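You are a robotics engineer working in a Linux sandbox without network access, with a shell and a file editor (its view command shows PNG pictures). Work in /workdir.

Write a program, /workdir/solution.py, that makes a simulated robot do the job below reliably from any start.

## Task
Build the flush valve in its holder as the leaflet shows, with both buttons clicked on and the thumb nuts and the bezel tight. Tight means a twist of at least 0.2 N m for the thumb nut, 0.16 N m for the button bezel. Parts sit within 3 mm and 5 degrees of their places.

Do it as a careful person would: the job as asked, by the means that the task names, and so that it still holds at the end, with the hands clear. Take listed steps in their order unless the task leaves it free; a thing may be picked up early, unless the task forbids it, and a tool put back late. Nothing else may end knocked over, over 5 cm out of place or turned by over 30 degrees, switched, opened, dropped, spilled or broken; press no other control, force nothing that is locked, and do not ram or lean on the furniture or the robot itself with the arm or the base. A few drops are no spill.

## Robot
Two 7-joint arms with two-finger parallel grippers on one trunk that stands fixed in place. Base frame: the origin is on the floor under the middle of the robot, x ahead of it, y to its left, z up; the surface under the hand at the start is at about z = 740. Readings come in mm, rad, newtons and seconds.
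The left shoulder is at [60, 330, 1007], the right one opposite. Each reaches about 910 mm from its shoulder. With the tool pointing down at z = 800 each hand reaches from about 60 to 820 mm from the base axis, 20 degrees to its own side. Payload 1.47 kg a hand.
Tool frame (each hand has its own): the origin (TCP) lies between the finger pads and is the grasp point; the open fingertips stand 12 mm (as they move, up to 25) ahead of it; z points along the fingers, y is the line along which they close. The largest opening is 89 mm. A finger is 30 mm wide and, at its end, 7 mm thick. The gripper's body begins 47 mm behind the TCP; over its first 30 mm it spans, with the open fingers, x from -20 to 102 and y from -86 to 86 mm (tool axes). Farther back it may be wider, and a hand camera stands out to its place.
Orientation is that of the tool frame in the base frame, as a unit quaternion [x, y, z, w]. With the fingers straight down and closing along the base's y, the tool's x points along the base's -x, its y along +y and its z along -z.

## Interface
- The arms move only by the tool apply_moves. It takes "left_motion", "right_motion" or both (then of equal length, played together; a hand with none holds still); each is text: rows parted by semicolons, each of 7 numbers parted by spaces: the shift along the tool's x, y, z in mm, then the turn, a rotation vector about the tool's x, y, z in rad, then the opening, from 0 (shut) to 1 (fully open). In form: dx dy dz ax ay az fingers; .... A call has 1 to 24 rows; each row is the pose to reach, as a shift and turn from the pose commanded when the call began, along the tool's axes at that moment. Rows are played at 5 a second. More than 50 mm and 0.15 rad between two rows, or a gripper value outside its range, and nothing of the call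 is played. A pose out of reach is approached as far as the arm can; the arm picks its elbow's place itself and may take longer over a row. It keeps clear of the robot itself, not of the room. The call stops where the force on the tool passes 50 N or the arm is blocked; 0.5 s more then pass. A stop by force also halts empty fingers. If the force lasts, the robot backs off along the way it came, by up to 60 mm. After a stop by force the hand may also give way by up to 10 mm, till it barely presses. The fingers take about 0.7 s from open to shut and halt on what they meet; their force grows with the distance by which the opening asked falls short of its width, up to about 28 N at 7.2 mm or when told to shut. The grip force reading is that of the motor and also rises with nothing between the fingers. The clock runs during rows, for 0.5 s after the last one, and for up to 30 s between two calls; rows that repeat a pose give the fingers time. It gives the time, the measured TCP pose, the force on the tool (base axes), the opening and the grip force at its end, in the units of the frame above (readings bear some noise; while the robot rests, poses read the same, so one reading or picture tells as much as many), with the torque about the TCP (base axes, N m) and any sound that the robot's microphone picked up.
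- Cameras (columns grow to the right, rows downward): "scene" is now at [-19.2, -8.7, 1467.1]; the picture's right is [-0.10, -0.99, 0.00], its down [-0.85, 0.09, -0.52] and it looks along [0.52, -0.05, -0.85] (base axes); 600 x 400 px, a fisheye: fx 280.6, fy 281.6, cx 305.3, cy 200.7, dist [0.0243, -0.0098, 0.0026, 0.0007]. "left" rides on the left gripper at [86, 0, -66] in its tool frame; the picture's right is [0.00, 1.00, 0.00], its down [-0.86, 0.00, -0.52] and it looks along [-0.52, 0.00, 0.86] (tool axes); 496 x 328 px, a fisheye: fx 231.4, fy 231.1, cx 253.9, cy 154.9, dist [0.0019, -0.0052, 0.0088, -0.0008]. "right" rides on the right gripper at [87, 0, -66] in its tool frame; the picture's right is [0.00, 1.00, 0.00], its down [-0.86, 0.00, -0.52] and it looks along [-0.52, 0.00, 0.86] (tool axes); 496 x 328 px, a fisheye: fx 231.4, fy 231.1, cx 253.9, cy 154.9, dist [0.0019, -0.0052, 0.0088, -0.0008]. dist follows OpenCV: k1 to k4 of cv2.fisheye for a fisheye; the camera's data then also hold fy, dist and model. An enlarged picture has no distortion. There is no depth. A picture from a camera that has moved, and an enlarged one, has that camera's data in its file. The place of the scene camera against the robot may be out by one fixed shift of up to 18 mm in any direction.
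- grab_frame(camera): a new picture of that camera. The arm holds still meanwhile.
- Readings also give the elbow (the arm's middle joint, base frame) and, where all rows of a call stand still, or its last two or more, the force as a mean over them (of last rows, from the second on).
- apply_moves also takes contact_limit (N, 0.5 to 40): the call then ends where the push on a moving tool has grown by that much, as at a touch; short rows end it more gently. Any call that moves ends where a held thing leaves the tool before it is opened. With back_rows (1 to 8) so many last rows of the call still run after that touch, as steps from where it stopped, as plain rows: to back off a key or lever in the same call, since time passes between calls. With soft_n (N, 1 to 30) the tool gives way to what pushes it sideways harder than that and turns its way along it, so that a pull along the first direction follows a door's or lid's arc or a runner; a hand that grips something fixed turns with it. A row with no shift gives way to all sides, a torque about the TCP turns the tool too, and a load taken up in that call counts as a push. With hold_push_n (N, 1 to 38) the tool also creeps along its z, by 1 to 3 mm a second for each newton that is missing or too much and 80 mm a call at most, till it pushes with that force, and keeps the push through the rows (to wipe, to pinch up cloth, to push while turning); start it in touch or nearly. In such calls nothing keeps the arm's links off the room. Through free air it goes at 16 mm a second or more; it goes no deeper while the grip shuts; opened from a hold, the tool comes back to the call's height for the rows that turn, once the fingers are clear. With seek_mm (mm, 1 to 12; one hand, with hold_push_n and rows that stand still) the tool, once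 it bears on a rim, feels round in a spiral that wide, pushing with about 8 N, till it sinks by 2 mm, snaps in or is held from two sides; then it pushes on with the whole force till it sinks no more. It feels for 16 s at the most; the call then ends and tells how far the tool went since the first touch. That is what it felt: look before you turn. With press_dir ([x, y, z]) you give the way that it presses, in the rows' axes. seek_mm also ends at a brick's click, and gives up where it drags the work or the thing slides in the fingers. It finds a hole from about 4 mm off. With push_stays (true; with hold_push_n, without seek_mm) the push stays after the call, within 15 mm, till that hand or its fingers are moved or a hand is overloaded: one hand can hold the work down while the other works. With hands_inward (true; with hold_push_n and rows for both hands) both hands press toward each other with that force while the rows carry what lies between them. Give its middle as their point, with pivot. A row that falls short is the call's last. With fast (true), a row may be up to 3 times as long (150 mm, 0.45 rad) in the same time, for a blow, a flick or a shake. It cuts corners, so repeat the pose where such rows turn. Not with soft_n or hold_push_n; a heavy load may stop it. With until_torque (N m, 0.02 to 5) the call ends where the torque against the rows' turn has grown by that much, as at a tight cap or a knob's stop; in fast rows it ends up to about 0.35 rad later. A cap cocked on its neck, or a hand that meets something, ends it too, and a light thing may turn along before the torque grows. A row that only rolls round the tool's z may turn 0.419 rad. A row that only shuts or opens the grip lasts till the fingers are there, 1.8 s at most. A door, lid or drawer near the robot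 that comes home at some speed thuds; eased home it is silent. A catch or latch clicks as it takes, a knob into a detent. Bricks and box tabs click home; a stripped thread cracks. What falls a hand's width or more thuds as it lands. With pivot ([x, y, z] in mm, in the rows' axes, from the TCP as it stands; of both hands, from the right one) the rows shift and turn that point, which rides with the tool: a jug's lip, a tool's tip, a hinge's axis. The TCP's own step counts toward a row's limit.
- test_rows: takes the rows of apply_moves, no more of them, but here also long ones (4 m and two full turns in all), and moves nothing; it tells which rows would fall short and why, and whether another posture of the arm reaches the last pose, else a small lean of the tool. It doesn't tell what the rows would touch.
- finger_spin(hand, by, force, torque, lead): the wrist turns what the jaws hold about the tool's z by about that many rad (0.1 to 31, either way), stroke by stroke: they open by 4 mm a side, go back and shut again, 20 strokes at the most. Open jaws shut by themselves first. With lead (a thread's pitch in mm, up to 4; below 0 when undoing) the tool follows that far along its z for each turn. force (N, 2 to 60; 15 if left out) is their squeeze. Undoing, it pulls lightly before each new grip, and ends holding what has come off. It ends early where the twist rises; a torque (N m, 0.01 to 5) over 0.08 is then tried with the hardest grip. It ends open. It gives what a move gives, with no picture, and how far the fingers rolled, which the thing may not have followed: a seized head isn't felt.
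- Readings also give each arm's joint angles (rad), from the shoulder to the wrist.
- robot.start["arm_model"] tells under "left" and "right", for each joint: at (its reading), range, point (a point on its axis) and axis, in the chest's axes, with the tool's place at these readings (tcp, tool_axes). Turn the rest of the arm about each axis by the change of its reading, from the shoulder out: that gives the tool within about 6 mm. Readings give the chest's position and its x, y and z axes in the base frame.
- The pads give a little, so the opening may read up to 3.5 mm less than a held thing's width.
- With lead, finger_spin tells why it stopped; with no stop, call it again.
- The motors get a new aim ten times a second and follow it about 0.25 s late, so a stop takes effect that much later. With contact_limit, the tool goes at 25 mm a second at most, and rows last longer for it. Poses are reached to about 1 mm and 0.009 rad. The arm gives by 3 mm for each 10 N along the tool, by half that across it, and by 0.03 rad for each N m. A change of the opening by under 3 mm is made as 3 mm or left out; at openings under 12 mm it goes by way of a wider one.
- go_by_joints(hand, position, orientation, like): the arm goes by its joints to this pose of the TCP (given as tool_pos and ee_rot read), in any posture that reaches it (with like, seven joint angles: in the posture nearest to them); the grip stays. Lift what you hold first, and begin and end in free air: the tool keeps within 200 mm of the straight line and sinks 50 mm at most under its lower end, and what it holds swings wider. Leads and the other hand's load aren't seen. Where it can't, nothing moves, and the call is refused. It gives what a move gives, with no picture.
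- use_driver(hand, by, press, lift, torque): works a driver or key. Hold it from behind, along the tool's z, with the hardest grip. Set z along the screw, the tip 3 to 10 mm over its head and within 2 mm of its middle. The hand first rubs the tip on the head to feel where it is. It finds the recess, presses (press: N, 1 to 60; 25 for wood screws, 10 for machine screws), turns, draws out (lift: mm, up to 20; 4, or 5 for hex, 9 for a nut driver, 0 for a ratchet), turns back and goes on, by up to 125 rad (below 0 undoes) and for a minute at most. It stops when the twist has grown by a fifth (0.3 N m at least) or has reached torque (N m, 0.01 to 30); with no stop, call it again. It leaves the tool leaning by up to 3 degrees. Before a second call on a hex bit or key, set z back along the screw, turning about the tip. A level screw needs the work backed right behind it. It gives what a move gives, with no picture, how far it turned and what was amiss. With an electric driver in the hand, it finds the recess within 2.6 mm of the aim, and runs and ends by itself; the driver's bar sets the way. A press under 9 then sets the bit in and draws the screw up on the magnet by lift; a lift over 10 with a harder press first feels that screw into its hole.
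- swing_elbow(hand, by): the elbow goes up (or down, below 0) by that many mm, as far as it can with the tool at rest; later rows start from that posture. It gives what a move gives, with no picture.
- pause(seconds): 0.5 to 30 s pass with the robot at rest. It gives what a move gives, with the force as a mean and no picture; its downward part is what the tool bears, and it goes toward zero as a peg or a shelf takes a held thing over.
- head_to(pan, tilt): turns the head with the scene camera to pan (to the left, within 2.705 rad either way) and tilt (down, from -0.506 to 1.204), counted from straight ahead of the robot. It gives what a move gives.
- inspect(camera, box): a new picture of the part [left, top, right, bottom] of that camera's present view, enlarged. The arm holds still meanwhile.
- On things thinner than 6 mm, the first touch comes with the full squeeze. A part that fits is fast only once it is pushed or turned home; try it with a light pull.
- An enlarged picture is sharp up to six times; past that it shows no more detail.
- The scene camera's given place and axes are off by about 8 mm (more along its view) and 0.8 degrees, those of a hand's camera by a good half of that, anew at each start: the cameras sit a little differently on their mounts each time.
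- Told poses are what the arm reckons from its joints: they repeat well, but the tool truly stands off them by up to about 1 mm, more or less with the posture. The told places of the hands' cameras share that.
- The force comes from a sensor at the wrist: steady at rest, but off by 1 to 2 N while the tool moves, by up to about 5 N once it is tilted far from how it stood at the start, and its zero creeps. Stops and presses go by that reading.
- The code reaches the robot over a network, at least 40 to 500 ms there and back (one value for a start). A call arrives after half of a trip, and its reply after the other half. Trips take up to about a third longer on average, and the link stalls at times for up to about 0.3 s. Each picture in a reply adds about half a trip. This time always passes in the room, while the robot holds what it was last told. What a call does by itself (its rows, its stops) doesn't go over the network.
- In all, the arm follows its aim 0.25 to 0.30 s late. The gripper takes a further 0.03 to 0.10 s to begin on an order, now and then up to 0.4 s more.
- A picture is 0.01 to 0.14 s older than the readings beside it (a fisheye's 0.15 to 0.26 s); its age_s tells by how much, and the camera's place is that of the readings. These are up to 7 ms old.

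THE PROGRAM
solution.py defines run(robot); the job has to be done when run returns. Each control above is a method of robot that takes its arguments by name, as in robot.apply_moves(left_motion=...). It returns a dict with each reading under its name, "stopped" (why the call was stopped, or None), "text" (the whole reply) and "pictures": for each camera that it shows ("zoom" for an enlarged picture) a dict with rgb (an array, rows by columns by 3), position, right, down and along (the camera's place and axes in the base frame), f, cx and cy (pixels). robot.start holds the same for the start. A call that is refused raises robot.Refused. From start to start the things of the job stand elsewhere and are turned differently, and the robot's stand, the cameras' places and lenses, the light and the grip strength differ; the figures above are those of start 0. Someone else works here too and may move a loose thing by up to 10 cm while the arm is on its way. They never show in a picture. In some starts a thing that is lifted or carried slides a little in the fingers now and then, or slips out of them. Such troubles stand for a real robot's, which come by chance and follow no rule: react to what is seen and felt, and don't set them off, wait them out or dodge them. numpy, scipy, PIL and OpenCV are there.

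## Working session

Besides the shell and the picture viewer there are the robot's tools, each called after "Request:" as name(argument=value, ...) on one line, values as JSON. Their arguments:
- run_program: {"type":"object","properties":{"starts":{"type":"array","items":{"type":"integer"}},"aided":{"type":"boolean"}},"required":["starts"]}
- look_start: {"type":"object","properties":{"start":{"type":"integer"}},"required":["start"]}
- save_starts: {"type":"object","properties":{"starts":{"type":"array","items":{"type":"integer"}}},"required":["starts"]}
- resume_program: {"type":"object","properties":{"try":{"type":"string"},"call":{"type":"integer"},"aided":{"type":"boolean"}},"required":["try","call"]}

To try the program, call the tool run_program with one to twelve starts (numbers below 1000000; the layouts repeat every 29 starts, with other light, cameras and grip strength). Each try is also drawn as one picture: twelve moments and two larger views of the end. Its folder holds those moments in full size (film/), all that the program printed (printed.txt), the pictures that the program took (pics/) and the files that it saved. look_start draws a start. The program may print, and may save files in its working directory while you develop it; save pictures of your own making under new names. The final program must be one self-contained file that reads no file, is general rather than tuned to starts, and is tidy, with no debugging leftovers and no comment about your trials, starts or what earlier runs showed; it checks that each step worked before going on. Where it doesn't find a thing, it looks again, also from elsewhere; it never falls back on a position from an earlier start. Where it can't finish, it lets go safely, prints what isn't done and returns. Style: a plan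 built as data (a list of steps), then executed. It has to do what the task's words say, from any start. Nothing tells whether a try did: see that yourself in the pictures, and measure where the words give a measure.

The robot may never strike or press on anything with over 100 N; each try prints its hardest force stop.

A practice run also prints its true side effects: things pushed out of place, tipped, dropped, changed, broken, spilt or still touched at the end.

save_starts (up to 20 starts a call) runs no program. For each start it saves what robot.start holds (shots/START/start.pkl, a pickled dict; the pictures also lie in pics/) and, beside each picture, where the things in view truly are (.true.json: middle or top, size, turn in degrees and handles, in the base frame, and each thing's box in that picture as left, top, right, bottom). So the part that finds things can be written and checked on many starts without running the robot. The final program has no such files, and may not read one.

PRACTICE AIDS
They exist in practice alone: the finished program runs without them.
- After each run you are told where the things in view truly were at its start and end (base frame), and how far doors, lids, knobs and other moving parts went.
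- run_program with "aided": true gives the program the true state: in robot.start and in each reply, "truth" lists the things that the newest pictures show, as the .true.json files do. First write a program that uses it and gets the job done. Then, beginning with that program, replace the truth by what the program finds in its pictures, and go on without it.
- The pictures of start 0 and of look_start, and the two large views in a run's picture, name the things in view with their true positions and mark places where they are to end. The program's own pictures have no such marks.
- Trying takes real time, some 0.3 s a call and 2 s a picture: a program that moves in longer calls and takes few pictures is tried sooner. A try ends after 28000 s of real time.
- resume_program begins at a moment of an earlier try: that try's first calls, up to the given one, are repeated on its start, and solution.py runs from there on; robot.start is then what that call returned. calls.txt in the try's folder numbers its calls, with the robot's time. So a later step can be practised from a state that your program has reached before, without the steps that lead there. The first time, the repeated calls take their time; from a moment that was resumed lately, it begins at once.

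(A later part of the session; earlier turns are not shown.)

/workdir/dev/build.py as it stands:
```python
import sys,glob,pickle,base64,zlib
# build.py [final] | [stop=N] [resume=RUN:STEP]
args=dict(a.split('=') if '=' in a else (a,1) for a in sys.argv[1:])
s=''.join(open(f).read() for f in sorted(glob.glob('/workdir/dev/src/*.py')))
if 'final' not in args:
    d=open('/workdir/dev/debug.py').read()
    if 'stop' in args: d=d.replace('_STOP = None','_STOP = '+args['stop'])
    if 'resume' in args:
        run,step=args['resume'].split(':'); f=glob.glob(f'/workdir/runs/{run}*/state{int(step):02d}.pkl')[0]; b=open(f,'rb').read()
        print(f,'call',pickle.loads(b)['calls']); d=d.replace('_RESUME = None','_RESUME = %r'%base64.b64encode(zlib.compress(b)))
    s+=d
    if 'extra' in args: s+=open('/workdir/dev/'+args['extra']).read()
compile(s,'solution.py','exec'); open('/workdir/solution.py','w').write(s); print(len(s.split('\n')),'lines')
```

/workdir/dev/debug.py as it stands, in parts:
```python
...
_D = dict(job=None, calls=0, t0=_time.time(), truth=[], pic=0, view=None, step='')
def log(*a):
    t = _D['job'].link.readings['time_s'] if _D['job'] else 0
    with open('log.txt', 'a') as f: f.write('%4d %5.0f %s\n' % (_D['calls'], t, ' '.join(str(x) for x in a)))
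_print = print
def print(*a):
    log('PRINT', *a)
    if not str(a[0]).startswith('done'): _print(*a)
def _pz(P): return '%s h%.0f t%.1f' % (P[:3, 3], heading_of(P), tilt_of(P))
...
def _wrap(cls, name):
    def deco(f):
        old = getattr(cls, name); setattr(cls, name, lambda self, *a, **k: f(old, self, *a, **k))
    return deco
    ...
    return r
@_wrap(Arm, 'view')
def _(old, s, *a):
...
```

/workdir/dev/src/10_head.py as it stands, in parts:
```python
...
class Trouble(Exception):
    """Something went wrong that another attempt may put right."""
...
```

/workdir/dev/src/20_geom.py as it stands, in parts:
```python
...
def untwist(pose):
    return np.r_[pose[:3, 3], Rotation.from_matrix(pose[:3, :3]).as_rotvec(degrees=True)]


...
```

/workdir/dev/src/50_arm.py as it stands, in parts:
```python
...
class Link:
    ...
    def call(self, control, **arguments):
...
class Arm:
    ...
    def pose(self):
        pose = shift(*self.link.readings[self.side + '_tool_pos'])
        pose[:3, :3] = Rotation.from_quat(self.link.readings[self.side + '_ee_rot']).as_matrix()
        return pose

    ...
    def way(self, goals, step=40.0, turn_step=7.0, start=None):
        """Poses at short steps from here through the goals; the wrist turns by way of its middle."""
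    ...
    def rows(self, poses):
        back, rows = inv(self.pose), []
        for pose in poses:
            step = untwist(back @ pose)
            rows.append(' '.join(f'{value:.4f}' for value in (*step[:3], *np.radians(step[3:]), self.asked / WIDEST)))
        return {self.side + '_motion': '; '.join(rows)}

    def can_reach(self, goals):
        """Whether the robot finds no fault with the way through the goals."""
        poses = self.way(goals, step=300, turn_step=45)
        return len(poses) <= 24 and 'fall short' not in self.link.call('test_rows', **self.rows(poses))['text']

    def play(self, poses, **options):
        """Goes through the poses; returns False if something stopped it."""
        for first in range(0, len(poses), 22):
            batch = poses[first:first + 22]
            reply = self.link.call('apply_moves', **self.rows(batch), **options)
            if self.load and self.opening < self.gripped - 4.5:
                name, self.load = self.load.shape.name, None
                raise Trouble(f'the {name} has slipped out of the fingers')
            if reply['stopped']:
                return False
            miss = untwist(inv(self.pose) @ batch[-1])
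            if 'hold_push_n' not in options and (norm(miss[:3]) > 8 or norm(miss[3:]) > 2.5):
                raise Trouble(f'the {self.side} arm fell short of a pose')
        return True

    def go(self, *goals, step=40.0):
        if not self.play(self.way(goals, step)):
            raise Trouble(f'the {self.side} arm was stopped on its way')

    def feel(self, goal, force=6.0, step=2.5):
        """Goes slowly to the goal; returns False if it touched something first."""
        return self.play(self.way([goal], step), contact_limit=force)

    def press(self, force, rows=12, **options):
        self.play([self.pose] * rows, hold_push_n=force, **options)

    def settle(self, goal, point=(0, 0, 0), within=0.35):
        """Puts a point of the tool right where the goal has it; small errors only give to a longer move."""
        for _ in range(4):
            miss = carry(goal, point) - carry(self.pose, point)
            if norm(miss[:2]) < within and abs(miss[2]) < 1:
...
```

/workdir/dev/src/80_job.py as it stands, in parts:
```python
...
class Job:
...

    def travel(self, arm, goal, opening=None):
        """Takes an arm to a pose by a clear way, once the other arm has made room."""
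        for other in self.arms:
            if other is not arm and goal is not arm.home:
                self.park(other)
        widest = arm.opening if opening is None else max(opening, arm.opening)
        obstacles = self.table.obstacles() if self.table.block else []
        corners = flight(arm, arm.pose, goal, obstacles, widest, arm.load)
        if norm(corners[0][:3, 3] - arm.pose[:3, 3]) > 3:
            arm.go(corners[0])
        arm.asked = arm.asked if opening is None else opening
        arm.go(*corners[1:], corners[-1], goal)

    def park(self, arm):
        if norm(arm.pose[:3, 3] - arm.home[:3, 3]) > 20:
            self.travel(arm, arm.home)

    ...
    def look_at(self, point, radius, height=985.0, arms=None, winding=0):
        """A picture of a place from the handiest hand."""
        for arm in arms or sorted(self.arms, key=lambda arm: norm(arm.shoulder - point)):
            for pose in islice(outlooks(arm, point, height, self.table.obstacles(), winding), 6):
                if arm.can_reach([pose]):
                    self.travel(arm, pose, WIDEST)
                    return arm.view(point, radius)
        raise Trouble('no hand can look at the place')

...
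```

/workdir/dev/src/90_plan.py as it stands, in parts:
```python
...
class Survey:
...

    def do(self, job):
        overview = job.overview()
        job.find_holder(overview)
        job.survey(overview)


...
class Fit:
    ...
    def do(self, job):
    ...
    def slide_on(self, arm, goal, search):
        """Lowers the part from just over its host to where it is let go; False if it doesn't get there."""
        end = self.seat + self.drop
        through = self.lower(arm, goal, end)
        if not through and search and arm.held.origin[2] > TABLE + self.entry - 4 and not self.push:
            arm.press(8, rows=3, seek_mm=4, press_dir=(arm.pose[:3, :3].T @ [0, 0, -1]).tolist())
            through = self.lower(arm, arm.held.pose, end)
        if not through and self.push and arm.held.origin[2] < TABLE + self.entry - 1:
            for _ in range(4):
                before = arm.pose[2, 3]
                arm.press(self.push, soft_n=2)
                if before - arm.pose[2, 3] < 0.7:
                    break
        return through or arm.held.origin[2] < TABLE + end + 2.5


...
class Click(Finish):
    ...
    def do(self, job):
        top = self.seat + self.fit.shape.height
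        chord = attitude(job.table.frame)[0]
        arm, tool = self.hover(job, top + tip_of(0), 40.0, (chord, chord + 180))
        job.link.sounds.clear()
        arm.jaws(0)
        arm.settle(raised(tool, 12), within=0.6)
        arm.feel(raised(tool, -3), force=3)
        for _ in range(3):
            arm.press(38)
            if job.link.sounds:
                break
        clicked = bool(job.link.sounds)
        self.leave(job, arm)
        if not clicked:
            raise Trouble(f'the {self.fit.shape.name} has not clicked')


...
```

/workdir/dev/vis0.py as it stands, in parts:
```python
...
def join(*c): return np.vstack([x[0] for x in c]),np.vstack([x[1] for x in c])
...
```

Request:
resume_program(try="024_start0", call=85, aided=true)

```text
start 0: the program ran to its end; ended at 153 s after 7 calls; force stops 0; side effects: flush seal is still touched; picture: runs/025_start0/film.png
truly, at the start (base frame, mm): valve seal middle [436.0, 218.0, 748.0], turned 138.0 degrees; overflow tube middle [662.0, 234.0, 789.0], turned -7.0 degrees; large float middle [573.0, 275.0, 753.0], turned 86.0 degrees; float collar middle [553.0, 161.0, 747.0], turned 123.0 degrees; small float middle [724.0, 34.0, 751.0], turned 97.0 degrees; float collar middle [578.0, 352.0, 747.0], turned 17.0 degrees; column spacer middle [683.0, 101.0, 790.0], turned -64.0 degrees; push rod middle [565.0, -266.0, 763.0], turned -90.0 degrees; column spacer middle [683.0, -153.0, 790.0], turned 174.0 degrees; push rod middle [565.0, -314.0, 763.0], turned -90.0 degrees; valve bridge middle [496.0, -42.0, 755.0], turned -99.0 degrees; thumb nut middle [631.0, -218.0, 747.0], turned -66.0 degrees; thumb nut middle [734.0, -110.0, 747.0], turned -101.0 degrees;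 small flush button middle [513.0, -218.0, 749.0], turned -94.0 degrees; large flush button middle [497.0, -333.0, 752.0], turned 127.0 degrees; button bezel middle [704.0, -393.0, 756.0], turned 129.0 degrees
truly, at the end (base frame, mm): valve seal middle [594.0, 1.0, 790.0], turned 121.0 degrees; overflow tube middle [662.0, 234.0, 789.0], turned -7.0 degrees; large float middle [573.0, 275.0, 753.0], turned 86.0 degrees; float collar middle [553.0, 161.0, 747.0], turned 123.0 degrees; small float middle [724.0, 34.0, 751.0], turned 97.0 degrees; float collar middle [578.0, 352.0, 747.0], turned 17.0 degrees; column spacer middle [683.0, 101.0, 790.0], turned -64.0 degrees; push rod middle [565.0, -266.0, 763.0], turned -90.0 degrees; column spacer middle [683.0, -153.0, 790.0], turned 174.0 degrees; push rod middle [565.0, -314.0, 763.0], turned -90.0 degrees; valve bridge middle [496.0, -42.0, 755.0], turned -99.0 degrees; thumb nut middle [631.0, -218.0, 747.0], turned -66.0 degrees; thumb nut middle [734.0, -110.0, 747.0], turned -101.0 degrees; small flush button middle [513.0, -218.0, 749.0], turned -94.0 degrees; large flush button middle [497.0, -333.0, 752.0], turned 127.0 degrees; button bezel middle [704.0, -393.0, 756.0], turned 129.0 degrees
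time_s: 145.6 | left_tool_pos: [595.3, -0.8, 811.1] | left_ee_rot: [0.924, -0.382, 0.001, 0.0] | left_contact_force: [1.0, -0.5, 36.0] | left_mean force: [0.77, -0.48, 35.6] | left_ft_torque: [-0.02, 0.18, -0.05] | left_grip_width: 19.3 | left_grasp_force: 27.7 | left_joint angles: [0.798, 0.737, -0.323, 1.482, 0.262, 0.965, -0.382] | left_elbow: [235.3, 175.2, 1190.7] | right_tool_pos: [299.0, -400.2, 1100.6] | right_ee_rot: [0.99, -0.141, 0.003, 0.0] | right_contact_force: [-0.4, 0.0, 0.0] | right_mean force: [-0.3, -0.11, -0.09] | right_ft_torque: [0.0, -0.07, 0.0] | right_grip_width: 88.7 | right_grasp_force: 0.2 | right_joint angles: [-0.871, -0.84, 0.333, 2.285, 0.251, 1.662, -0.337] | right_elbow: [-45.9, -176.9, 1238.9] | left joints allow a turn about the tool's z of: [3.316, -3.84] | chest position: [-0.6, -0.0, 1007.0] | chest axes: [[1.0, 0.0, 0.0007], [0.0, 1.0, 0.0], [-0.0007, 0.0, 1.0]] | head pan, tilt: [-0.002, 0.
--
[595.3, -0.8, 811.1] [1.7, -0.9, 35.5]
[595.3, -0.8, 811.1] [1.8, -0.9, 35.9]
[595.3, -0.8, 811.1] [4.5, -2.1, 30.9]
[595.3, -0.8, 811.1] [3.8, -2.4, 27.8]
[594.8, -0.5, 811.1] [4.4, -3.0, 23.7]
[594.1, -0.1, 811.1] [5.9, -3.4, 19.3]
```

```bash
cd /workdir; cat > solution.py <<'E'
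def run(robot):
    def show(r):
        print([k for k in r if not k.startswith(('left','right'))], r['text'].split('head pan')[-1].replace('\n',' | ')); print('--')
    z='0 0 0 0 0 0 0.135'
    show(robot.apply_moves(left_motion='; '.join([z]*12), hold_push_n=36, soft_n=2))
    r=robot.apply_moves(left_motion='; '.join([z]*6), hold_push_n=1, soft_n=2); print(r['left_tool_pos'], r['left_contact_force'],r['time_s'])
    r=robot.apply_moves(left_motion='; '.join([z]*6), hold_push_n=1, soft_n=2); print(r['left_tool_pos'], r['left_contact_force'],r['time_s'])
    r=robot.apply_moves(left_motion='0 0 0 0 0 0 0.4'); print(r['left_tool_pos'], r['left_contact_force'])
    r=robot.apply_moves(left_motion='0 0 -20 0 0 0 0.4'); print(r['left_tool_pos'], r['left_contact_force'])
    r=robot.apply_moves(left_motion='0 0 20 0 0 0 0.4; 0 0 25 0 0 0 0.4', contact_limit=4); print(r['left_tool_pos'], r['left_contact_force'], r['stopped']); show(r)
E
```

```text
(no output)
```

Request:
resume_program(try="024_start0", call=85, aided=true)

```text
start 0: the program ran to its end; ended at 154 s after 6 calls; force stops 0; side effects: flush seal is still touched; picture: runs/026_start0/film.png
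truly, at the start (base frame, mm): valve seal middle [436.0, 218.0, 748.0], turned 138.0 degrees; overflow tube middle [662.0, 234.0, 789.0], turned -7.0 degrees; large float middle [573.0, 275.0, 753.0], turned 86.0 degrees; float collar middle [553.0, 161.0, 747.0], turned 123.0 degrees; small float middle [724.0, 34.0, 751.0], turned 97.0 degrees; float collar middle [578.0, 352.0, 747.0], turned 17.0 degrees; column spacer middle [683.0, 101.0, 790.0], turned -64.0 degrees; push rod middle [565.0, -266.0, 763.0], turned -90.0 degrees; column spacer middle [683.0, -153.0, 790.0], turned 174.0 degrees; push rod middle [565.0, -314.0, 763.0], turned -90.0 degrees; valve bridge middle [496.0, -42.0, 755.0], turned -99.0 degrees; thumb nut middle [631.0, -218.0, 747.0], turned -66.0 degrees; thumb nut middle [734.0, -110.0, 747.0], turned -101.0 degrees; small flush button middle [513.0, -218.0, 749.0], turned -94.0 degrees; large flush button middle [497.0, -333.0, 752.0], turned 127.0 degrees; button bezel middle [704.0, -393.0, 756.0], turned 129.0 degrees
truly, at the end (base frame, mm): valve seal middle [595.0, 1.0, 790.0], turned 121.0 degrees; overflow tube middle [662.0, 234.0, 789.0], turned -7.0 degrees; large float middle [573.0, 275.0, 753.0], turned 86.0 degrees; float collar middle [553.0, 161.0, 747.0], turned 123.0 degrees; small float middle [724.0, 34.0, 751.0], turned 97.0 degrees; float collar middle [578.0, 352.0, 747.0], turned 17.0 degrees; column spacer middle [683.0, 101.0, 790.0], turned -64.0 degrees; push rod middle [565.0, -266.0, 763.0], turned -90.0 degrees; column spacer middle [683.0, -153.0, 790.0], turned 174.0 degrees; push rod middle [565.0, -314.0, 763.0], turned -90.0 degrees; valve bridge middle [496.0, -42.0, 755.0], turned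 -99.0 degrees; thumb nut middle [631.0, -218.0, 747.0], turned -66.0 degrees; thumb nut middle [734.0, -110.0, 747.0], turned -101.0 degrees; small flush button middle [513.0, -218.0, 749.0], turned -94.0 degrees; large flush button middle [497.0, -333.0, 752.0], turned 127.0 degrees; button bezel middle [704.0, -393.0, 756.0], turned 129.0 degrees
['stopped', 'text', 'time_s', 'chest position', 'chest axes', 'head pan, tilt', 'truth', 'pictures'] , tilt: [-0.002, 0.922]
--
[594.2, 0.1, 811.1] [1.3, -1.2, 5.4] 147.5
[594.3, 0.2, 811.1] [1.5, -0.7, 2.1] 149.5
[593.3, 0.1, 810.7] [-0.6, -0.7, 2.4]
[593.4, 0.9, 828.6] [0.1, 0.2, -0.2]
[594.1, 0.7, 810.8] [0.1, -0.3, 1.3] stopped in row 2 (left hand): the force on the tool changed by as much as was asked; the commanded pose now lies on the row's line, as far along as the tool got
['stopped', 'text', 'time_s', 'chest position', 'chest axes', 'head pan, tilt', 'stopped in row 2 (left hand)', 'truth', 'pictures'] , tilt: [-0.002, 0.922] | stopped in row 2 (left hand): the force on the tool changed by as much as was asked; the commanded pose now lies on the row's line, as far along as the tool got
--
```

```bash
cd /workdir; python - <<'E'
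import re
def sub(f,a,b,n=1):
    s=open(f).read(); assert s.count(a)>=1,(f,a); open(f,'w').write(s.replace(a,b) if n==0 else s.replace(a,b,n))
A='dev/src/50_arm.py'; J='dev/src/80_job.py'; P='dev/src/90_plan.py'
sub(A,'''    def can_reach(self, goals):
        """Whether the robot finds no fault with the way through the goals."""
        poses = self.way(goals, step=300, turn_step=45)
        return len(poses) <= 24 and 'fall short' not in self.link.call('test_rows', **self.rows(poses))['text']
''','''    def fault(self, goals):
        """What the robot has against the way through the goals, if anything."""
        poses = self.way(goals, step=300, turn_step=45)
        verdict = self.link.call('test_rows', **self.rows(poses))['text'] if len(poses) <= 24 else 'would fall short'
        return verdict if 'fall short' in verdict else ''
''')
sub(A,'''            miss = untwist(inv(self.pose) @ batch[-1])
            if 'hold_push_n' not in options and (norm(miss[:3]) > 8 or norm(miss[3:]) > 2.5):
                raise Trouble(f'the {self.side} arm fell short of a pose')
        return True

    def go(self, *goals, step=40.0):
        if not self.play(self.way(goals, step)):
            raise Trouble(f'the {self.side} arm was stopped on its way')
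''','''        return True

    def go(self, *goals, step=40.0):
        for _ in range(2):
            if not self.play(self.way(goals, step)):
                raise Trouble(f'the {self.side} arm was stopped on its way')
            goals = goals[-1:]
            miss = untwist(inv(self.pose) @ goals[0])
            if norm(miss[:3]) < 6 and norm(miss[3:]) < 2.5:
                return
        raise Trouble(f'the {self.side} arm fell short of a pose')
''')
sub(A,'''        self.play([self.pose] * rows, hold_push_n=force, **options)
''','''        self.play([self.pose] * rows, hold_push_n=force, **options)

    def ease(self):
        """Takes the push off the tool, so that it doesn't spring on when the fingers open."""
        self.press(1, rows=16, soft_n=2)
''')
sub(J,'''    def travel(self, arm, goal, opening=None):
        """Takes an arm to a pose by a clear way, once the other arm has made room."""
        for other in self.arms:
            if other is not arm and goal is not arm.home:
                self.park(other)
''','''    def make_way(self, arm):
        for other in self.arms:
            if other is not arm:
                self.park(other)

    def can_reach(self, arm, goals):
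        fault = arm.fault(goals)
        if 'other arm' in fault:
            self.make_way(arm)
            fault = arm.fault(goals)
        return not fault

    def travel(self, arm, goal, opening=None):
        """Takes an arm to a pose by a clear way, once the other arm has made room."""
        if goal is not arm.home:
            self.make_way(arm)
''')
for f in (J,P):
    s=open(f).read()
    s=s.replace('arm.can_reach([','self.can_reach(arm, [' if f==J else 'job.can_reach(arm, [')
    open(f,'w').write(s)
sub(P,'''                if before - arm.pose[2, 3] < 0.7:
                    break
''','''                if before - arm.pose[2, 3] < 0.7:
                    break
            arm.ease()
''')
sub(P,'''        clicked = bool(job.link.sounds)
''','''        clicked = bool(job.link.sounds)
        arm.ease()
''')
sub(P,'''    def do(self, job):
        for _ in range(4):
            part, move''','''    def do(self, job):
        if self in job.table.built:
            return
        for _ in range(4):
            part, move''')
D='dev/debug.py'
sub(D,"    if not str(a[0]).startswith('done'): _print(*a)","    if not str(a[0]).startswith(('done', 'not done')): _print(*a)")
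sub(D,"    log('PRINT', *a)\n","    log('PRINT', *[str(x)[:200] for x in a])\n")
sub(D,"@_wrap(Arm, 'view')",'''@_wrap(Arm, 'play')
def _(old, s, poses, **k):
    try: return old(s, poses, **k)
    finally:
        R = s.link.readings
        with open('moves.txt', 'a') as f: f.write('%4d %s n%d aim %s got %s F%s w%.1f/%.1f %s\\n' % (_D['calls'], s.side[0], len(poses), _pz(poses[-1]), _pz(s.pose), R[s.side + '_contact_force'], s.opening, s.asked, k or ''))
@_wrap(Arm, 'view')''')
E
python dev/build.py stop=7
```

```text
1833 lines
```

Request:
run_program(starts=[0,2], aided=true)

```text
start 0: the program ran to its end; ended at 510 s after 369 calls; force stops 0; side effects: none; picture: runs/027_start0/film.png
truly, at the start (base frame, mm): valve seal middle [436.0, 218.0, 748.0], turned 138.0 degrees; overflow tube middle [662.0, 234.0, 789.0], turned -7.0 degrees; large float middle [573.0, 275.0, 753.0], turned 86.0 degrees; float collar middle [553.0, 161.0, 747.0], turned 123.0 degrees; small float middle [724.0, 34.0, 751.0], turned 97.0 degrees; float collar middle [578.0, 352.0, 747.0], turned 17.0 degrees; column spacer middle [683.0, 101.0, 790.0], turned -64.0 degrees; push rod middle [565.0, -266.0, 763.0], turned -90.0 degrees; column spacer middle [683.0, -153.0, 790.0], turned 174.0 degrees; push rod middle [565.0, -314.0, 763.0], turned -90.0 degrees; valve bridge middle [496.0, -42.0, 755.0], turned -99.0 degrees; thumb nut middle [631.0, -218.0, 747.0], turned -66.0 degrees; thumb nut middle [734.0, -110.0, 747.0], turned -101.0 degrees; small flush button middle [513.0, -218.0, 749.0], turned -94.0 degrees; large flush button middle [497.0, -333.0, 752.0], turned 127.0 degrees; button bezel middle [704.0, -393.0, 756.0], turned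 129.0 degrees
truly, at the end (base frame, mm): valve seal middle [594.0, 1.0, 790.0], turned 117.0 degrees; overflow tube middle [594.0, 0.0, 835.0], turned -21.0 degrees; large float middle [595.0, 0.0, 805.0], turned 56.0 degrees; float collar middle [595.0, 1.0, 825.0], turned 107.0 degrees; small float middle [595.0, 0.0, 844.0], turned 102.0 degrees; float collar middle [595.0, 0.0, 862.0], turned -14.0 degrees; column spacer middle [683.0, 101.0, 790.0], turned -64.0 degrees; push rod middle [565.0, -266.0, 763.0], turned -90.0 degrees; column spacer middle [683.0, -153.0, 790.0], turned 174.0 degrees; push rod middle [565.0, -314.0, 763.0], turned -90.0 degrees; valve bridge middle [496.0, -42.0, 755.0], turned -99.0 degrees; thumb nut middle [631.0, -218.0, 747.0], turned -66.0 degrees; thumb nut middle [734.0, -110.0, 747.0], turned -101.0 degrees; small flush button middle [513.0, -218.0, 749.0], turned -94.0 degrees; large flush button middle [497.0, -333.0, 752.0], turned 127.0 degrees; button bezel middle [704.0, -393.0, 756.0], turned 129.0 degrees
stopped: (dev stop)

start 2: the program ran to its end; ended at 514 s after 200 calls; force stops 0; side effects: none; picture: runs/027_start2/film.png
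truly, at the start (base frame, mm): valve seal middle [429.0, -53.0, 748.0], turned 3.0 degrees; overflow tube middle [763.0, 130.0, 789.0], turned 60.0 degrees; large float middle [670.0, 169.0, 753.0], turned -87.0 degrees; float collar middle [702.0, 5.0, 747.0], turned -163.0 degrees; small float middle [625.0, 385.0, 751.0], turned 167.0 degrees; float collar middle [602.0, 243.0, 747.0], turned 121.0 degrees; column spacer middle [753.0, -259.0, 790.0], turned 64.0 degrees; push rod middle [565.0, -266.0, 763.0], turned -90.0 degrees; column spacer middle [449.0, -422.0, 790.0], turned -16.0 degrees; push rod middle [565.0, -314.0, 763.0], turned -90.0 degrees; valve bridge middle [466.0, 98.0, 755.0], turned 59.0 degrees; thumb nut middle [639.0, -182.0, 747.0], turned 171.0 degrees; thumb nut middle [505.0, -307.0, 747.0], turned -151.0 degrees; small flush button middle [525.0, -140.0, 749.0], turned -87.0 degrees; large flush button middle [753.0, -381.0, 752.0], turned 99.0 degrees; button bezel middle [819.0, -152.0, 756.0], turned 10.0 degrees
truly, at the end (base frame, mm): valve seal middle [594.0, 0.0, 791.0], turned 21.0 degrees; overflow tube middle [593.0, 0.0, 836.0], turned 44.0 degrees; large float middle [593.0, -1.0, 806.0], turned -103.0 degrees; float collar middle [702.0, 5.0, 747.0], turned -163.0 degrees; small float middle [625.0, 385.0, 751.0], turned 167.0 degrees; float collar middle [602.0, 243.0, 747.0], turned 121.0 degrees; column spacer middle [753.0, -259.0, 790.0], turned 64.0 degrees; push rod middle [565.0, -266.0, 763.0], turned -90.0 degrees; column spacer middle [449.0, -422.0, 790.0], turned -16.0 degrees; push rod middle [565.0, -314.0, 763.0], turned -90.0 degrees; valve bridge middle [466.0, 98.0, 755.0], turned 59.0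 degrees; thumb nut middle [639.0, -182.0, 747.0], turned 171.0 degrees; thumb nut middle [505.0, -307.0, 747.0], turned -151.0 degrees; small flush button middle [525.0, -140.0, 749.0], turned -87.0 degrees; large flush button middle [753.0, -381.0, 752.0], turned 99.0 degrees; button bezel middle [819.0, -152.0, 756.0], turned 10.0 degrees
put the first collar on the tube: no hand has a way to take the float collar
put the first collar on the tube: no hand has a way to take the float collar
put the first collar on the tube: no hand has a way to take the float collar
put the first collar on the tube: no hand has a way to take the float collar
put the first collar on the tube: no hand has a way to take the float collar
put the first collar on the tube: no hand has a way to take the float collar
stopped: it went wrong too often
```

```bash
cd /workdir; cut -c1-200 runs/027_start0/log.txt | sed -n 1,200p | grep -v "spot\|test_rows" | head -90; tail -40 runs/027_start2/log.txt | cut -c1-220
```

```text
   1     1 STEP 0 find the holder and the parts real 1
  43    76 holder [595.   -5.3 740. ] [ 0.2 -0. ] [array([-2.7,  2.3, -3.9,  0.3,  0.2,  0.2]), array([ 3.3,  6. ,  1.1,  0.1, -0.3, -0.2])] [  1.5  -7.7 -14.9  -0.6   0.5   0. ]
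  43    76 survey [('small flush button', 512, -230, 0.58)] missing []
  43    76 PRINT done: find the holder and the parts
  44    88 STEP 1 push the seal onto its seat real 74
  45    88   choose left [435.3 217.6 771. ] h-30 t0.0 w20/34 -> [595.   -0.3 813. ] h-45 t0.0 cost 2.1 FINAL 0.6s
  48    94   refresh valve seal [436.5 218.3 740. ] rot[ 0. -0.  0.] r0.96 truth [436.0, 218.0, 748.0] y138.0 t0 z740.0
  49    94   choose left [436.5 218.3 771. ] h-30 t0.0 w20/34 -> [595.   -0.3 813. ] h-45 t-0.0 cost 2.1 FINAL 0.5s
  63   112   held valve seal [595.6  -0.2 864.3] rot[ -0.1  -0.3 -14.7] r0.87 d [-0.2  0.   0.2  0.2  0.4  0. ] truth [596.0, 0.0, 872.0] y123.0 t0 z864.0
  63   112   sight valve base [595.   -0.3 828. ] yaw 0.3 sup 0.92
  70   119   held valve seal [595.2  -0.1 832.5] rot[ -0.1  -0.2 -14.7] r0.91 d [ 0.4 -0.1 -0.2 -0.  -0.1  0. ] truth [595.0, 0.0, 841.0] y123.0 t0 z832.0
  70   119   sight valve base [594.9  -0.2 827.6] yaw 0.3 sup 0.94
  80   130     apply_moves {'contact_limit': 6.0} | [595.1, -1.2, 857.5] F [0.0, -0.1, 0.6] w 19.6 stopped in row 5 (left hand): the force on the tool changed by as much as was asked; the commanded po
  80   130   slide False err [ 0.1 -0.5 -0.2] bottom [595.2  -1.3 827.1] F [0.0, -0.1, 0.6]
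  83   132   held valve seal [595.1  -0.4 837.4] rot[ -0.   -0.3 -14.7] r0.90 d [-0.   0.1 -0.   0.1 -0.   0. ] truth [595.0, 0.0, 846.0] y123.0 t0 z837.0
  83   132   sight valve base [594.9  -0.2 827.7] yaw 0.3 sup 0.92
  93   144     apply_moves {'contact_limit': 6.0} | [595.5, -0.3, 855.5] F [0.2, 0.5, 0.2] w 19.6 stopped in row 6 (left hand): the force on the tool changed by as much as was asked; the commanded pos
  94   147     apply_moves {'hold_push_n': 36, 'soft_n': 2} | [596.3, -1.6, 852.7] F [-1.0, 0.5, 35.8] w 19.3  []
  95   150     apply_moves {'hold_push_n': 36, 'soft_n': 2} | [596.3, -1.6, 852.6] F [-1.4, -0.3, 36.7] w 19.3  []
  96   154     apply_moves {'hold_push_n': 1, 'soft_n': 2} | [591.1, 1.5, 846.8] F [0.0, -0.3, 0.5] w 19.3  []
  96   154   slide False err [ 0.3 -0.4  0.1] bottom [591.8   1.2 816.4] F [0.0, -0.3, 0.5]
  99   157   held valve seal [592.    1.4 838.4] rot[ -1.7  -2.  -14.8] r0.95 d [-0.2 -0.2 -0.5 -1.   1.2  0. ] truth [592.0, 2.0, 847.0] y119.0 t2 z837.0
  99   157   sight valve base [594.6   0.1 827.5] yaw 0.1 sup 0.48
 109   168     apply_moves {'contact_limit': 6.0} | [593.6, 0.6, 846.0] F [0.3, 0.1, -1.1] w 19.3 stopped in row 9 (left hand): the force on the tool changed by as much as was asked; the commanded pos
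 110   172     apply_moves {'hold_push_n': 36, 'soft_n': 2} | [595.9, -1.2, 811.3] F [-8.7, 4.6, 33.3] w 18.7  []
 111   175     apply_moves {'hold_push_n': 36, 'soft_n': 2} | [595.8, -1.0, 811.2] F [0.9, -1.0, 33.5] w 18.7  []
 112   179     apply_moves {'hold_push_n': 1, 'soft_n': 2} | [592.5, 1.2, 812.4] F [0.0, -0.7, -1.3] w 18.7  []
 112   179   slide True err [-0.3 -0.1  0.3] bottom [593.8   1.1 782.5] F [0.0, -0.7, -1.3]
 116   183   seat -0.2 valve seal [594.1   0.4 781.8] rot[0.1 0.4 0.1] r0.98 truth [594.0, 1.0, 790.0] y117.0 t0 z782.0
 116   183 PRINT done: push the seal onto its seat
 117   184 STEP 2 put the overflow tube on the seal real 198
 118   184   choose left [661.1 234.5 842.2] h-15 t0.0 w28/42 -> [593.4   1.6 889.5] h-30 t-0.2 cost 0.1 FINAL 0.7s
 122   190   refresh overflow tube [662.  234.1 739.4] rot[ 0. -0.  0.] r0.89 truth [662.0, 234.0, 789.0] y-7.0 t0 z740.0
 123   190   choose left [662.  234.1 842.2] h-15 t0.0 w28/42 -> [593.4   1.6 889.5] h-30 t-0.2 cost 0.1 FINAL 0.7s
 139   214   held overflow tube [593.    0.9 862. ] rot[ -0.4   0.2 -15.1] r0.95 d [-0.1  0.2 -0.3 -0.1  0.   0. ] truth [594.0, 1.0, 911.0] y-22.0 t0 z862.0
 139   214   sight valve base [592.8   1.  827.8] yaw 0.7 sup 0.93
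 150   224   held overflow tube [594.4   0.6 832.8] rot[ -0.4   0.2 -15.1] r0.94 d [ 0.1  0.3 -0.2  0.  -0.  -0. ] truth [595.0, 1.0, 882.0] y-22.0 t0 z833.0
 150   224   sight valve base [594.4   0.1 827.8] yaw 0.7 sup 0.93
 160   238   slide True err [ 0.3  0.5 -0.8] bottom [594.6  -0.3 787.3] F [-0.1, -0.2, 0.6]
 164   242   seat -0.1 overflow tube [594.3   0.2 785.9] rot[-0.  -0.1  0.7] r0.93 truth [594.0, 0.0, 835.0] y-22.0 t0 z786.0
 164   242 PRINT done: put the overflow tube on the seal
 165   244 STEP 3 put the large float on the tube real 247
 166   244   choose left [573.2 274.2 777. ] h0 t0.0 w53/67 -> [594.4  -0.  840.8] h-29 t-0.1 cost 2.7 FINAL 1.0s
 170   250   refresh large float [573. 275. 740.] rot[ 0. -0. -0.] r0.93 truth [573.0, 275.0, 753.0] y86.0 t0 z740.0
 171   250   choose left [573. 275. 777.] h-0 t0.0 w53/67 -> [594.4  -0.  840.8] h-29 t-0.1 cost 2.7 FINAL 1.1s
 185   269   held large float [595.   -0.3 918.5] rot[ -0.1  -0.1 -28.8] r0.95 d [-0.1 -0.4  0.  -0.1  0.6 -0. ] truth [595.0, 0.0, 932.0] y57.0 t0 z918.0
 185   269   sight overflow tube [593.8   0.1 883.7] yaw 0.7 sup 0.86
 190   275   held large float [594.2   0.2 889.2] rot[  0.2  -0.6 -28.8] r0.93 d [ 0.  -0.1  0.1  0.3  0.3 -0. ] truth [594.0, 0.0, 902.0] y57.0 t0 z889.0
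 190   275   sight overflow tube [593.9  -0.  883.4] yaw 0.7 sup 0.91
 201   292   slide True err [-0.5  0.  -0.9] bottom [593.4  -0.4 803.9] F [0.2, -0.1, 0.2]
 205   297   seat 1.4 large float [595.2  -0.5 793.4] rot[0.3 0.1 0.7] r0.92 truth [595.0, 0.0, 805.0] y56.0 t0 z792.0
 205   297 PRINT done: put the large float on the tube
 206   299 STEP 4 put the first collar on the tube real 302
 207   299   choose left [553.4 161.3 767.1] h-15 t0.0 w38/52 -> [594.4  -0.  845.8] h-29 t-0.1 cost 3.5 FINAL 1.3s
 211   304   refresh float collar [552.7 160.9 740. ] rot[ 0.  0. -0.] r0.97 truth [553.0, 161.0, 747.0] y123.0 t0 z740.0
 212   304   choose left [552.7 160.9 767.1] h-15 t0.0 w38/52 -> [594.4  -0.  845.8] h-29 t-0.1 cost 3.5 FINAL 1.4s
 228   327   held float collar [593.4   0.2 917.5] rot[ -1.1   0.  -14.2] r0.97 d [-1.2  0.6  0.7 -0.7  0.3 -0. ] truth [594.0, 0.0, 926.0] y108.0 t0 z918.0
 228   327   sight overflow tube [593.8   0.2 883.6] yaw 0.7 sup 0.91
 239   338   held float collar [594.3   0.5 888.9] rot[ -0.2   0.1 -14.2] r0.98 d [ 0.2 -0.  -0.3 -0.1  0.1 -0. ] truth [595.0, 0.0, 897.0] y108.0 t1 z889.0
 239   338   sight overflow tube [593.9   0.2 883.8] yaw 0.7 sup 0.93
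 243   343     apply_moves {'contact_limit': 6.0} | [596.1, -1.4, 910.1] F [-0.6, -0.1, 0.1] w 36.7 stopped in row 6 (left hand): the force on the tool changed by as much as was asked; the commanded p
 243   343   slide False err [ 0.2  0.2 -0.3] bottom [594.7  -0.2 881.8] F [-0.6, -0.1, 0.1]
 246   345   held float collar [594.3   0.6 894.5] rot[  0.5   0.9 -14.2] r0.95 d [ 0.4 -0.2  0.1  0.1 -1.4  0. ] truth [595.0, 0.0, 903.0] y108.0 t2 z894.0
 246   345   sight overflow tube [593.8   0.3 884.5] yaw 0.7 sup 1.00
 255   360   slide True err [0.2 0.2 0.1] bottom [593.7   0.7 819.3] F [0.1, 0.7, 0.1]
 259   364   seat 1.1 float collar [595.    0.2 819.1] rot[0.  0.3 0.7] r0.95 truth [594.0, 1.0, 825.0] y107.0 t0 z818.0
 259   364 PRINT done: put the first collar on the tube
 260   366 STEP 5 put the small float on the tube real 375
 264   372   choose right [720.3  32.2 770.9] h45 t15.0 w45/59 -> [592.2  -2.4 864.7] h46 t14.9 cost 3.9 FINAL 5.0s
 267   378   refresh small float [723.2  35.  740. ] rot[ 0. -0. -0.] r0.95 truth [724.0, 34.0, 751.0] y97.0 t0 z740.0
 268   378   choose right [720.9  32.7 770.9] h45 t15.0 w45/59 -> [592.2  -2.4 864.7] h46 t14.9 cost 3.9 FINAL 1.1s
 285   404   held small float [594.9  -0.5 918.6] rot[-0.1 -0.6  0.6] r0.91 d [ 0.1 -1.1 -0.4 -0.4  0.1 -0. ] truth [596.0, -1.0, 930.0] y98.0 t0 z919.0
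 285   404   sight overflow tube [593.5  -0.2 885. ] yaw 0.7 sup 0.96
 296   414   held small float [593.1  -0.3 888.7] rot[-0.2 -0.7  0.6] r0.97 d [-0.2 -0.1  0.2 -0.2 -0.   0. ] truth [594.0, 0.0, 900.0] y98.0 t0 z889.0
 296   414   sight overflow tube [593.8  -0.5 885.2] yaw 0.7 sup 1.00
 304   427   slide True err [ 0.2  0.1 -0.3] bottom [593.7  -1.2 834.4] F [-0.5, 0.2, 0.9]
 308   431   seat 0.6 small float [593.7   0.2 833.6] rot[-0.6  0.2  0.7] r0.90 truth [594.0, 0.0, 844.0] y102.0 t0 z833.0
 308   431 PRINT done: put the small float on the tube
 309   432 STEP 6 put the second collar on the tube real 442
 313   439   choose left [577.5 351.9 767.1] h0 t0.0 w38/52 -> [594.5  -0.1 882.8] h-29 t-0.1 cost 3.1 FINAL 4.5s
 316   444   refresh float collar [578.  351.8 740. ] rot[0. 0. 0.] r0.93 truth [578.0, 352.0, 747.0] y17.0 t0 z740.0
 317   444   choose left [578.  351.8 767.1] h0 t0.0 w38/52 -> [594.5  -0.1 882.8] h-29 t-0.1 cost 3.1 FINAL 0.8s
 333   465   held float collar [594.1   0.9 916.1] rot[ -0.3  -0.5 -29.3] r0.96 d [-0.9  0.1  1.  -0.8  0.5  0. ] truth [595.0, 0.0, 924.0] y-13.0 t1 z917.0
 333   465   sight overflow tube [594.6  -0.3 884.8] yaw 0.7 sup 0.96
 344   476   held float collar [593.7  -0.5 889.2] rot[  0.1  -0.7 -29.3] r0.95 d [-0.3  0.5  0.3  0.4  0.1  0. ] truth [595.0, -1.0, 898.0] y-13.0 t1 z890.0
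 344   476   sight overflow tube [594.6  -0.9 885.1] yaw 0.7 sup 0.94
 348   481     apply_moves {'contact_limit': 6.0} | [596.0, -2.1, 911.1] F [-0.6, -0.3, 1.0] w 36.7 stopped in row 5 (left hand): the force on the tool changed by as much as was asked; the commanded p
 348   481   slide False err [ 0.   0.2 -0.1] bottom [595.1  -1.4 882.7] F [-0.6, -0.3, 1.0]
 351   483   held float collar [595.   -1.1 894.5] rot[ -0.2  -0.3 -29.3] r0.95 d [ 0.1 -0.4 -0.5 -0.4 -0.2  0. ] truth [596.0, -1.0, 903.0] y-13.0 t1 z895.0
 351   483   sight overflow tube [594.6  -0.4 885.9] yaw 0.7 sup 0.96
  89   133   refresh overflow tube [762.7 129.4 739.4] rot[ 0. -0.  0.] r0.93 truth [763.0, 130.0, 789.0] y60.0 t0 z740.0
  90   133   choose left [760.2 130.9 841.9] h-30 t15.0 w28/42 -> [593.    1.7 889.4] h-45 t14.9 cost 2.0 FINAL 0.5s
  94   137   spot overflow tube [762.4 129.4 739.4] rot[-0. -0.  0.] r0.98
  97   142   spot overflow tube [762.3 129.7 739.4] rot[-0. -0.  0.] r0.94
 104   151   held overflow tube [595.4   0.5 864.3] rot[ -0.    0.  -15.2] r0.92 d [ 0.4 -0.2 -0.8 -0.3  0.2 -0. ] truth [596.0, 0.0, 914.0] y45.0 t0 z864.0
 104   151   sight valve base [594.7  -0.4 827.9] yaw -0.2 sup 0.94
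 113   159   held overflow tube [594.2  -0.2 833.3] rot[  0.2  -0.  -15.2] r0.91 d [ 0.2 -0.1  0.1  0.  -0.  -0. ] truth [594.0, 0.0, 882.0] y45.0 t0 z833.0
 113   159   sight valve base [593.8  -0.1 827.7] yaw -0.2 sup 0.93
 123   170   slide True err [-0.4  0.6 -1.1] bottom [594.   -0.5 787.5] F [0.1, 0.4, -0.7]
 127   174   seat 0.9 overflow tube [594.   -0.6 786.9] rot[-0.1 -1.2 -0.2] r0.93 truth [593.0, 0.0, 836.0] y45.0 t1 z786.0
 127   174 PRINT done: put the overflow tube on the seal
 128   175 STEP 3 put the large float on the tube real 184
 129   175   choose left [670.5 169.1 777. ] h-15 t0.0 w53/67 -> [593.9  -0.4 840.8] h-30 t0.1 cost 3.3 FINAL 0.9s
 133   180   refresh large float [670.2 168.6 740. ] rot[-0. -0. -0.] r0.95 truth [670.0, 169.0, 753.0] y-87.0 t0 z740.0
 134   180   choose left [670.2 168.6 777. ] h-15 t0.0 w53/67 -> [593.9  -0.4 840.8] h-30 t0.1 cost 3.3 FINAL 1.1s
 138   185   spot large float [669.7 168.5 740. ] rot[ 0.  0. -0.] r0.97
 141   189   spot large float [669.6 168.4 740. ] rot[ 0.  0. -0.] r0.99
 150   199   held large float [594.3  -0.4 919.1] rot[ -1.    0.4 -15.4] r0.91 d [-0.2  0.2 -0.2 -0.7  0.2 -0. ] truth [595.0, 0.0, 932.0] y-103.0 t0 z919.0
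 150   199   sight overflow tube [591.6  -0.6 884.7] yaw -0.2 sup 0.86
 155   203   held large float [591.7  -0.5 889.2] rot[  0.   -0.2 -15.4] r0.95 d [-0.1 -0.1  0.3  0.1  0.1 -0. ] truth [592.0, 0.0, 902.0] y-103.0 t1 z889.0
 155   203   sight overflow tube [591.4  -0.7 884.2] yaw -0.2 sup 0.85
 162   215   slide True err [-0.1  0.1  0.2] bottom [591.2  -1.  804.7] F [0.4, 0.1, -0.3]
 166   219   seat 2.0 large float [592.7  -1.7 794. ] rot[ 0.4 -0.5 -0.2] r0.92 truth [593.0, -1.0, 806.0] y-103.0 t1 z792.0
 166   219 PRINT done: put the large float on the tube
 167   220 STEP 4 put the first collar on the tube real 235
 172   247   refresh float collar [701.6   4.8 740. ] rot[-0.  0.  0.] r0.87 truth [702.0, 5.0, 747.0] y-163.0 t0 z740.0
 172   247 PRINT put the first collar on the tube: no hand has a way to take the float collar
 177   297   refresh float collar [701.9   4.9 740. ] rot[0. 0. 0.] r0.87 truth [702.0, 5.0, 747.0] y-163.0 t0 z740.0
 177   297 PRINT put the first collar on the tube: no hand has a way to take the float collar
 182   345   refresh float collar [701.8   4.7 740. ] rot[0. 0. 0.] r0.90 truth [702.0, 5.0, 747.0] y-163.0 t0 z740.0
 182   345 PRINT put the first collar on the tube: no hand has a way to take the float collar
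 187   392   refresh float collar [701.6   4.8 740. ] rot[0. 0. 0.] r0.87 truth [702.0, 5.0, 747.0] y-163.0 t0 z740.0
 187   392 PRINT put the first collar on the tube: no hand has a way to take the float collar
 192   438   refresh float collar [701.5   4.9 740. ] rot[0. 0. 0.] r0.89 truth [702.0, 5.0, 747.0] y-163.0 t0 z740.0
 192   438 PRINT put the first collar on the tube: no hand has a way to take the float collar
 197   485   refresh float collar [701.4   4.7 740. ] rot[-0.  0. -0.] r0.86 truth [702.0, 5.0, 747.0] y-163.0 t0 z740.0
 197   485 PRINT put the first collar on the tube: no hand has a way to take the float collar
 198   507 PRINT stopped: it went wrong too often
 198   507 PRINT not done: put the first collar on the tube; put the small float on the tube; put the second collar on the tube; put a spacer on its column; put a spacer on its column; put the bridge on the columns; put 
 200   514 END real 641
```

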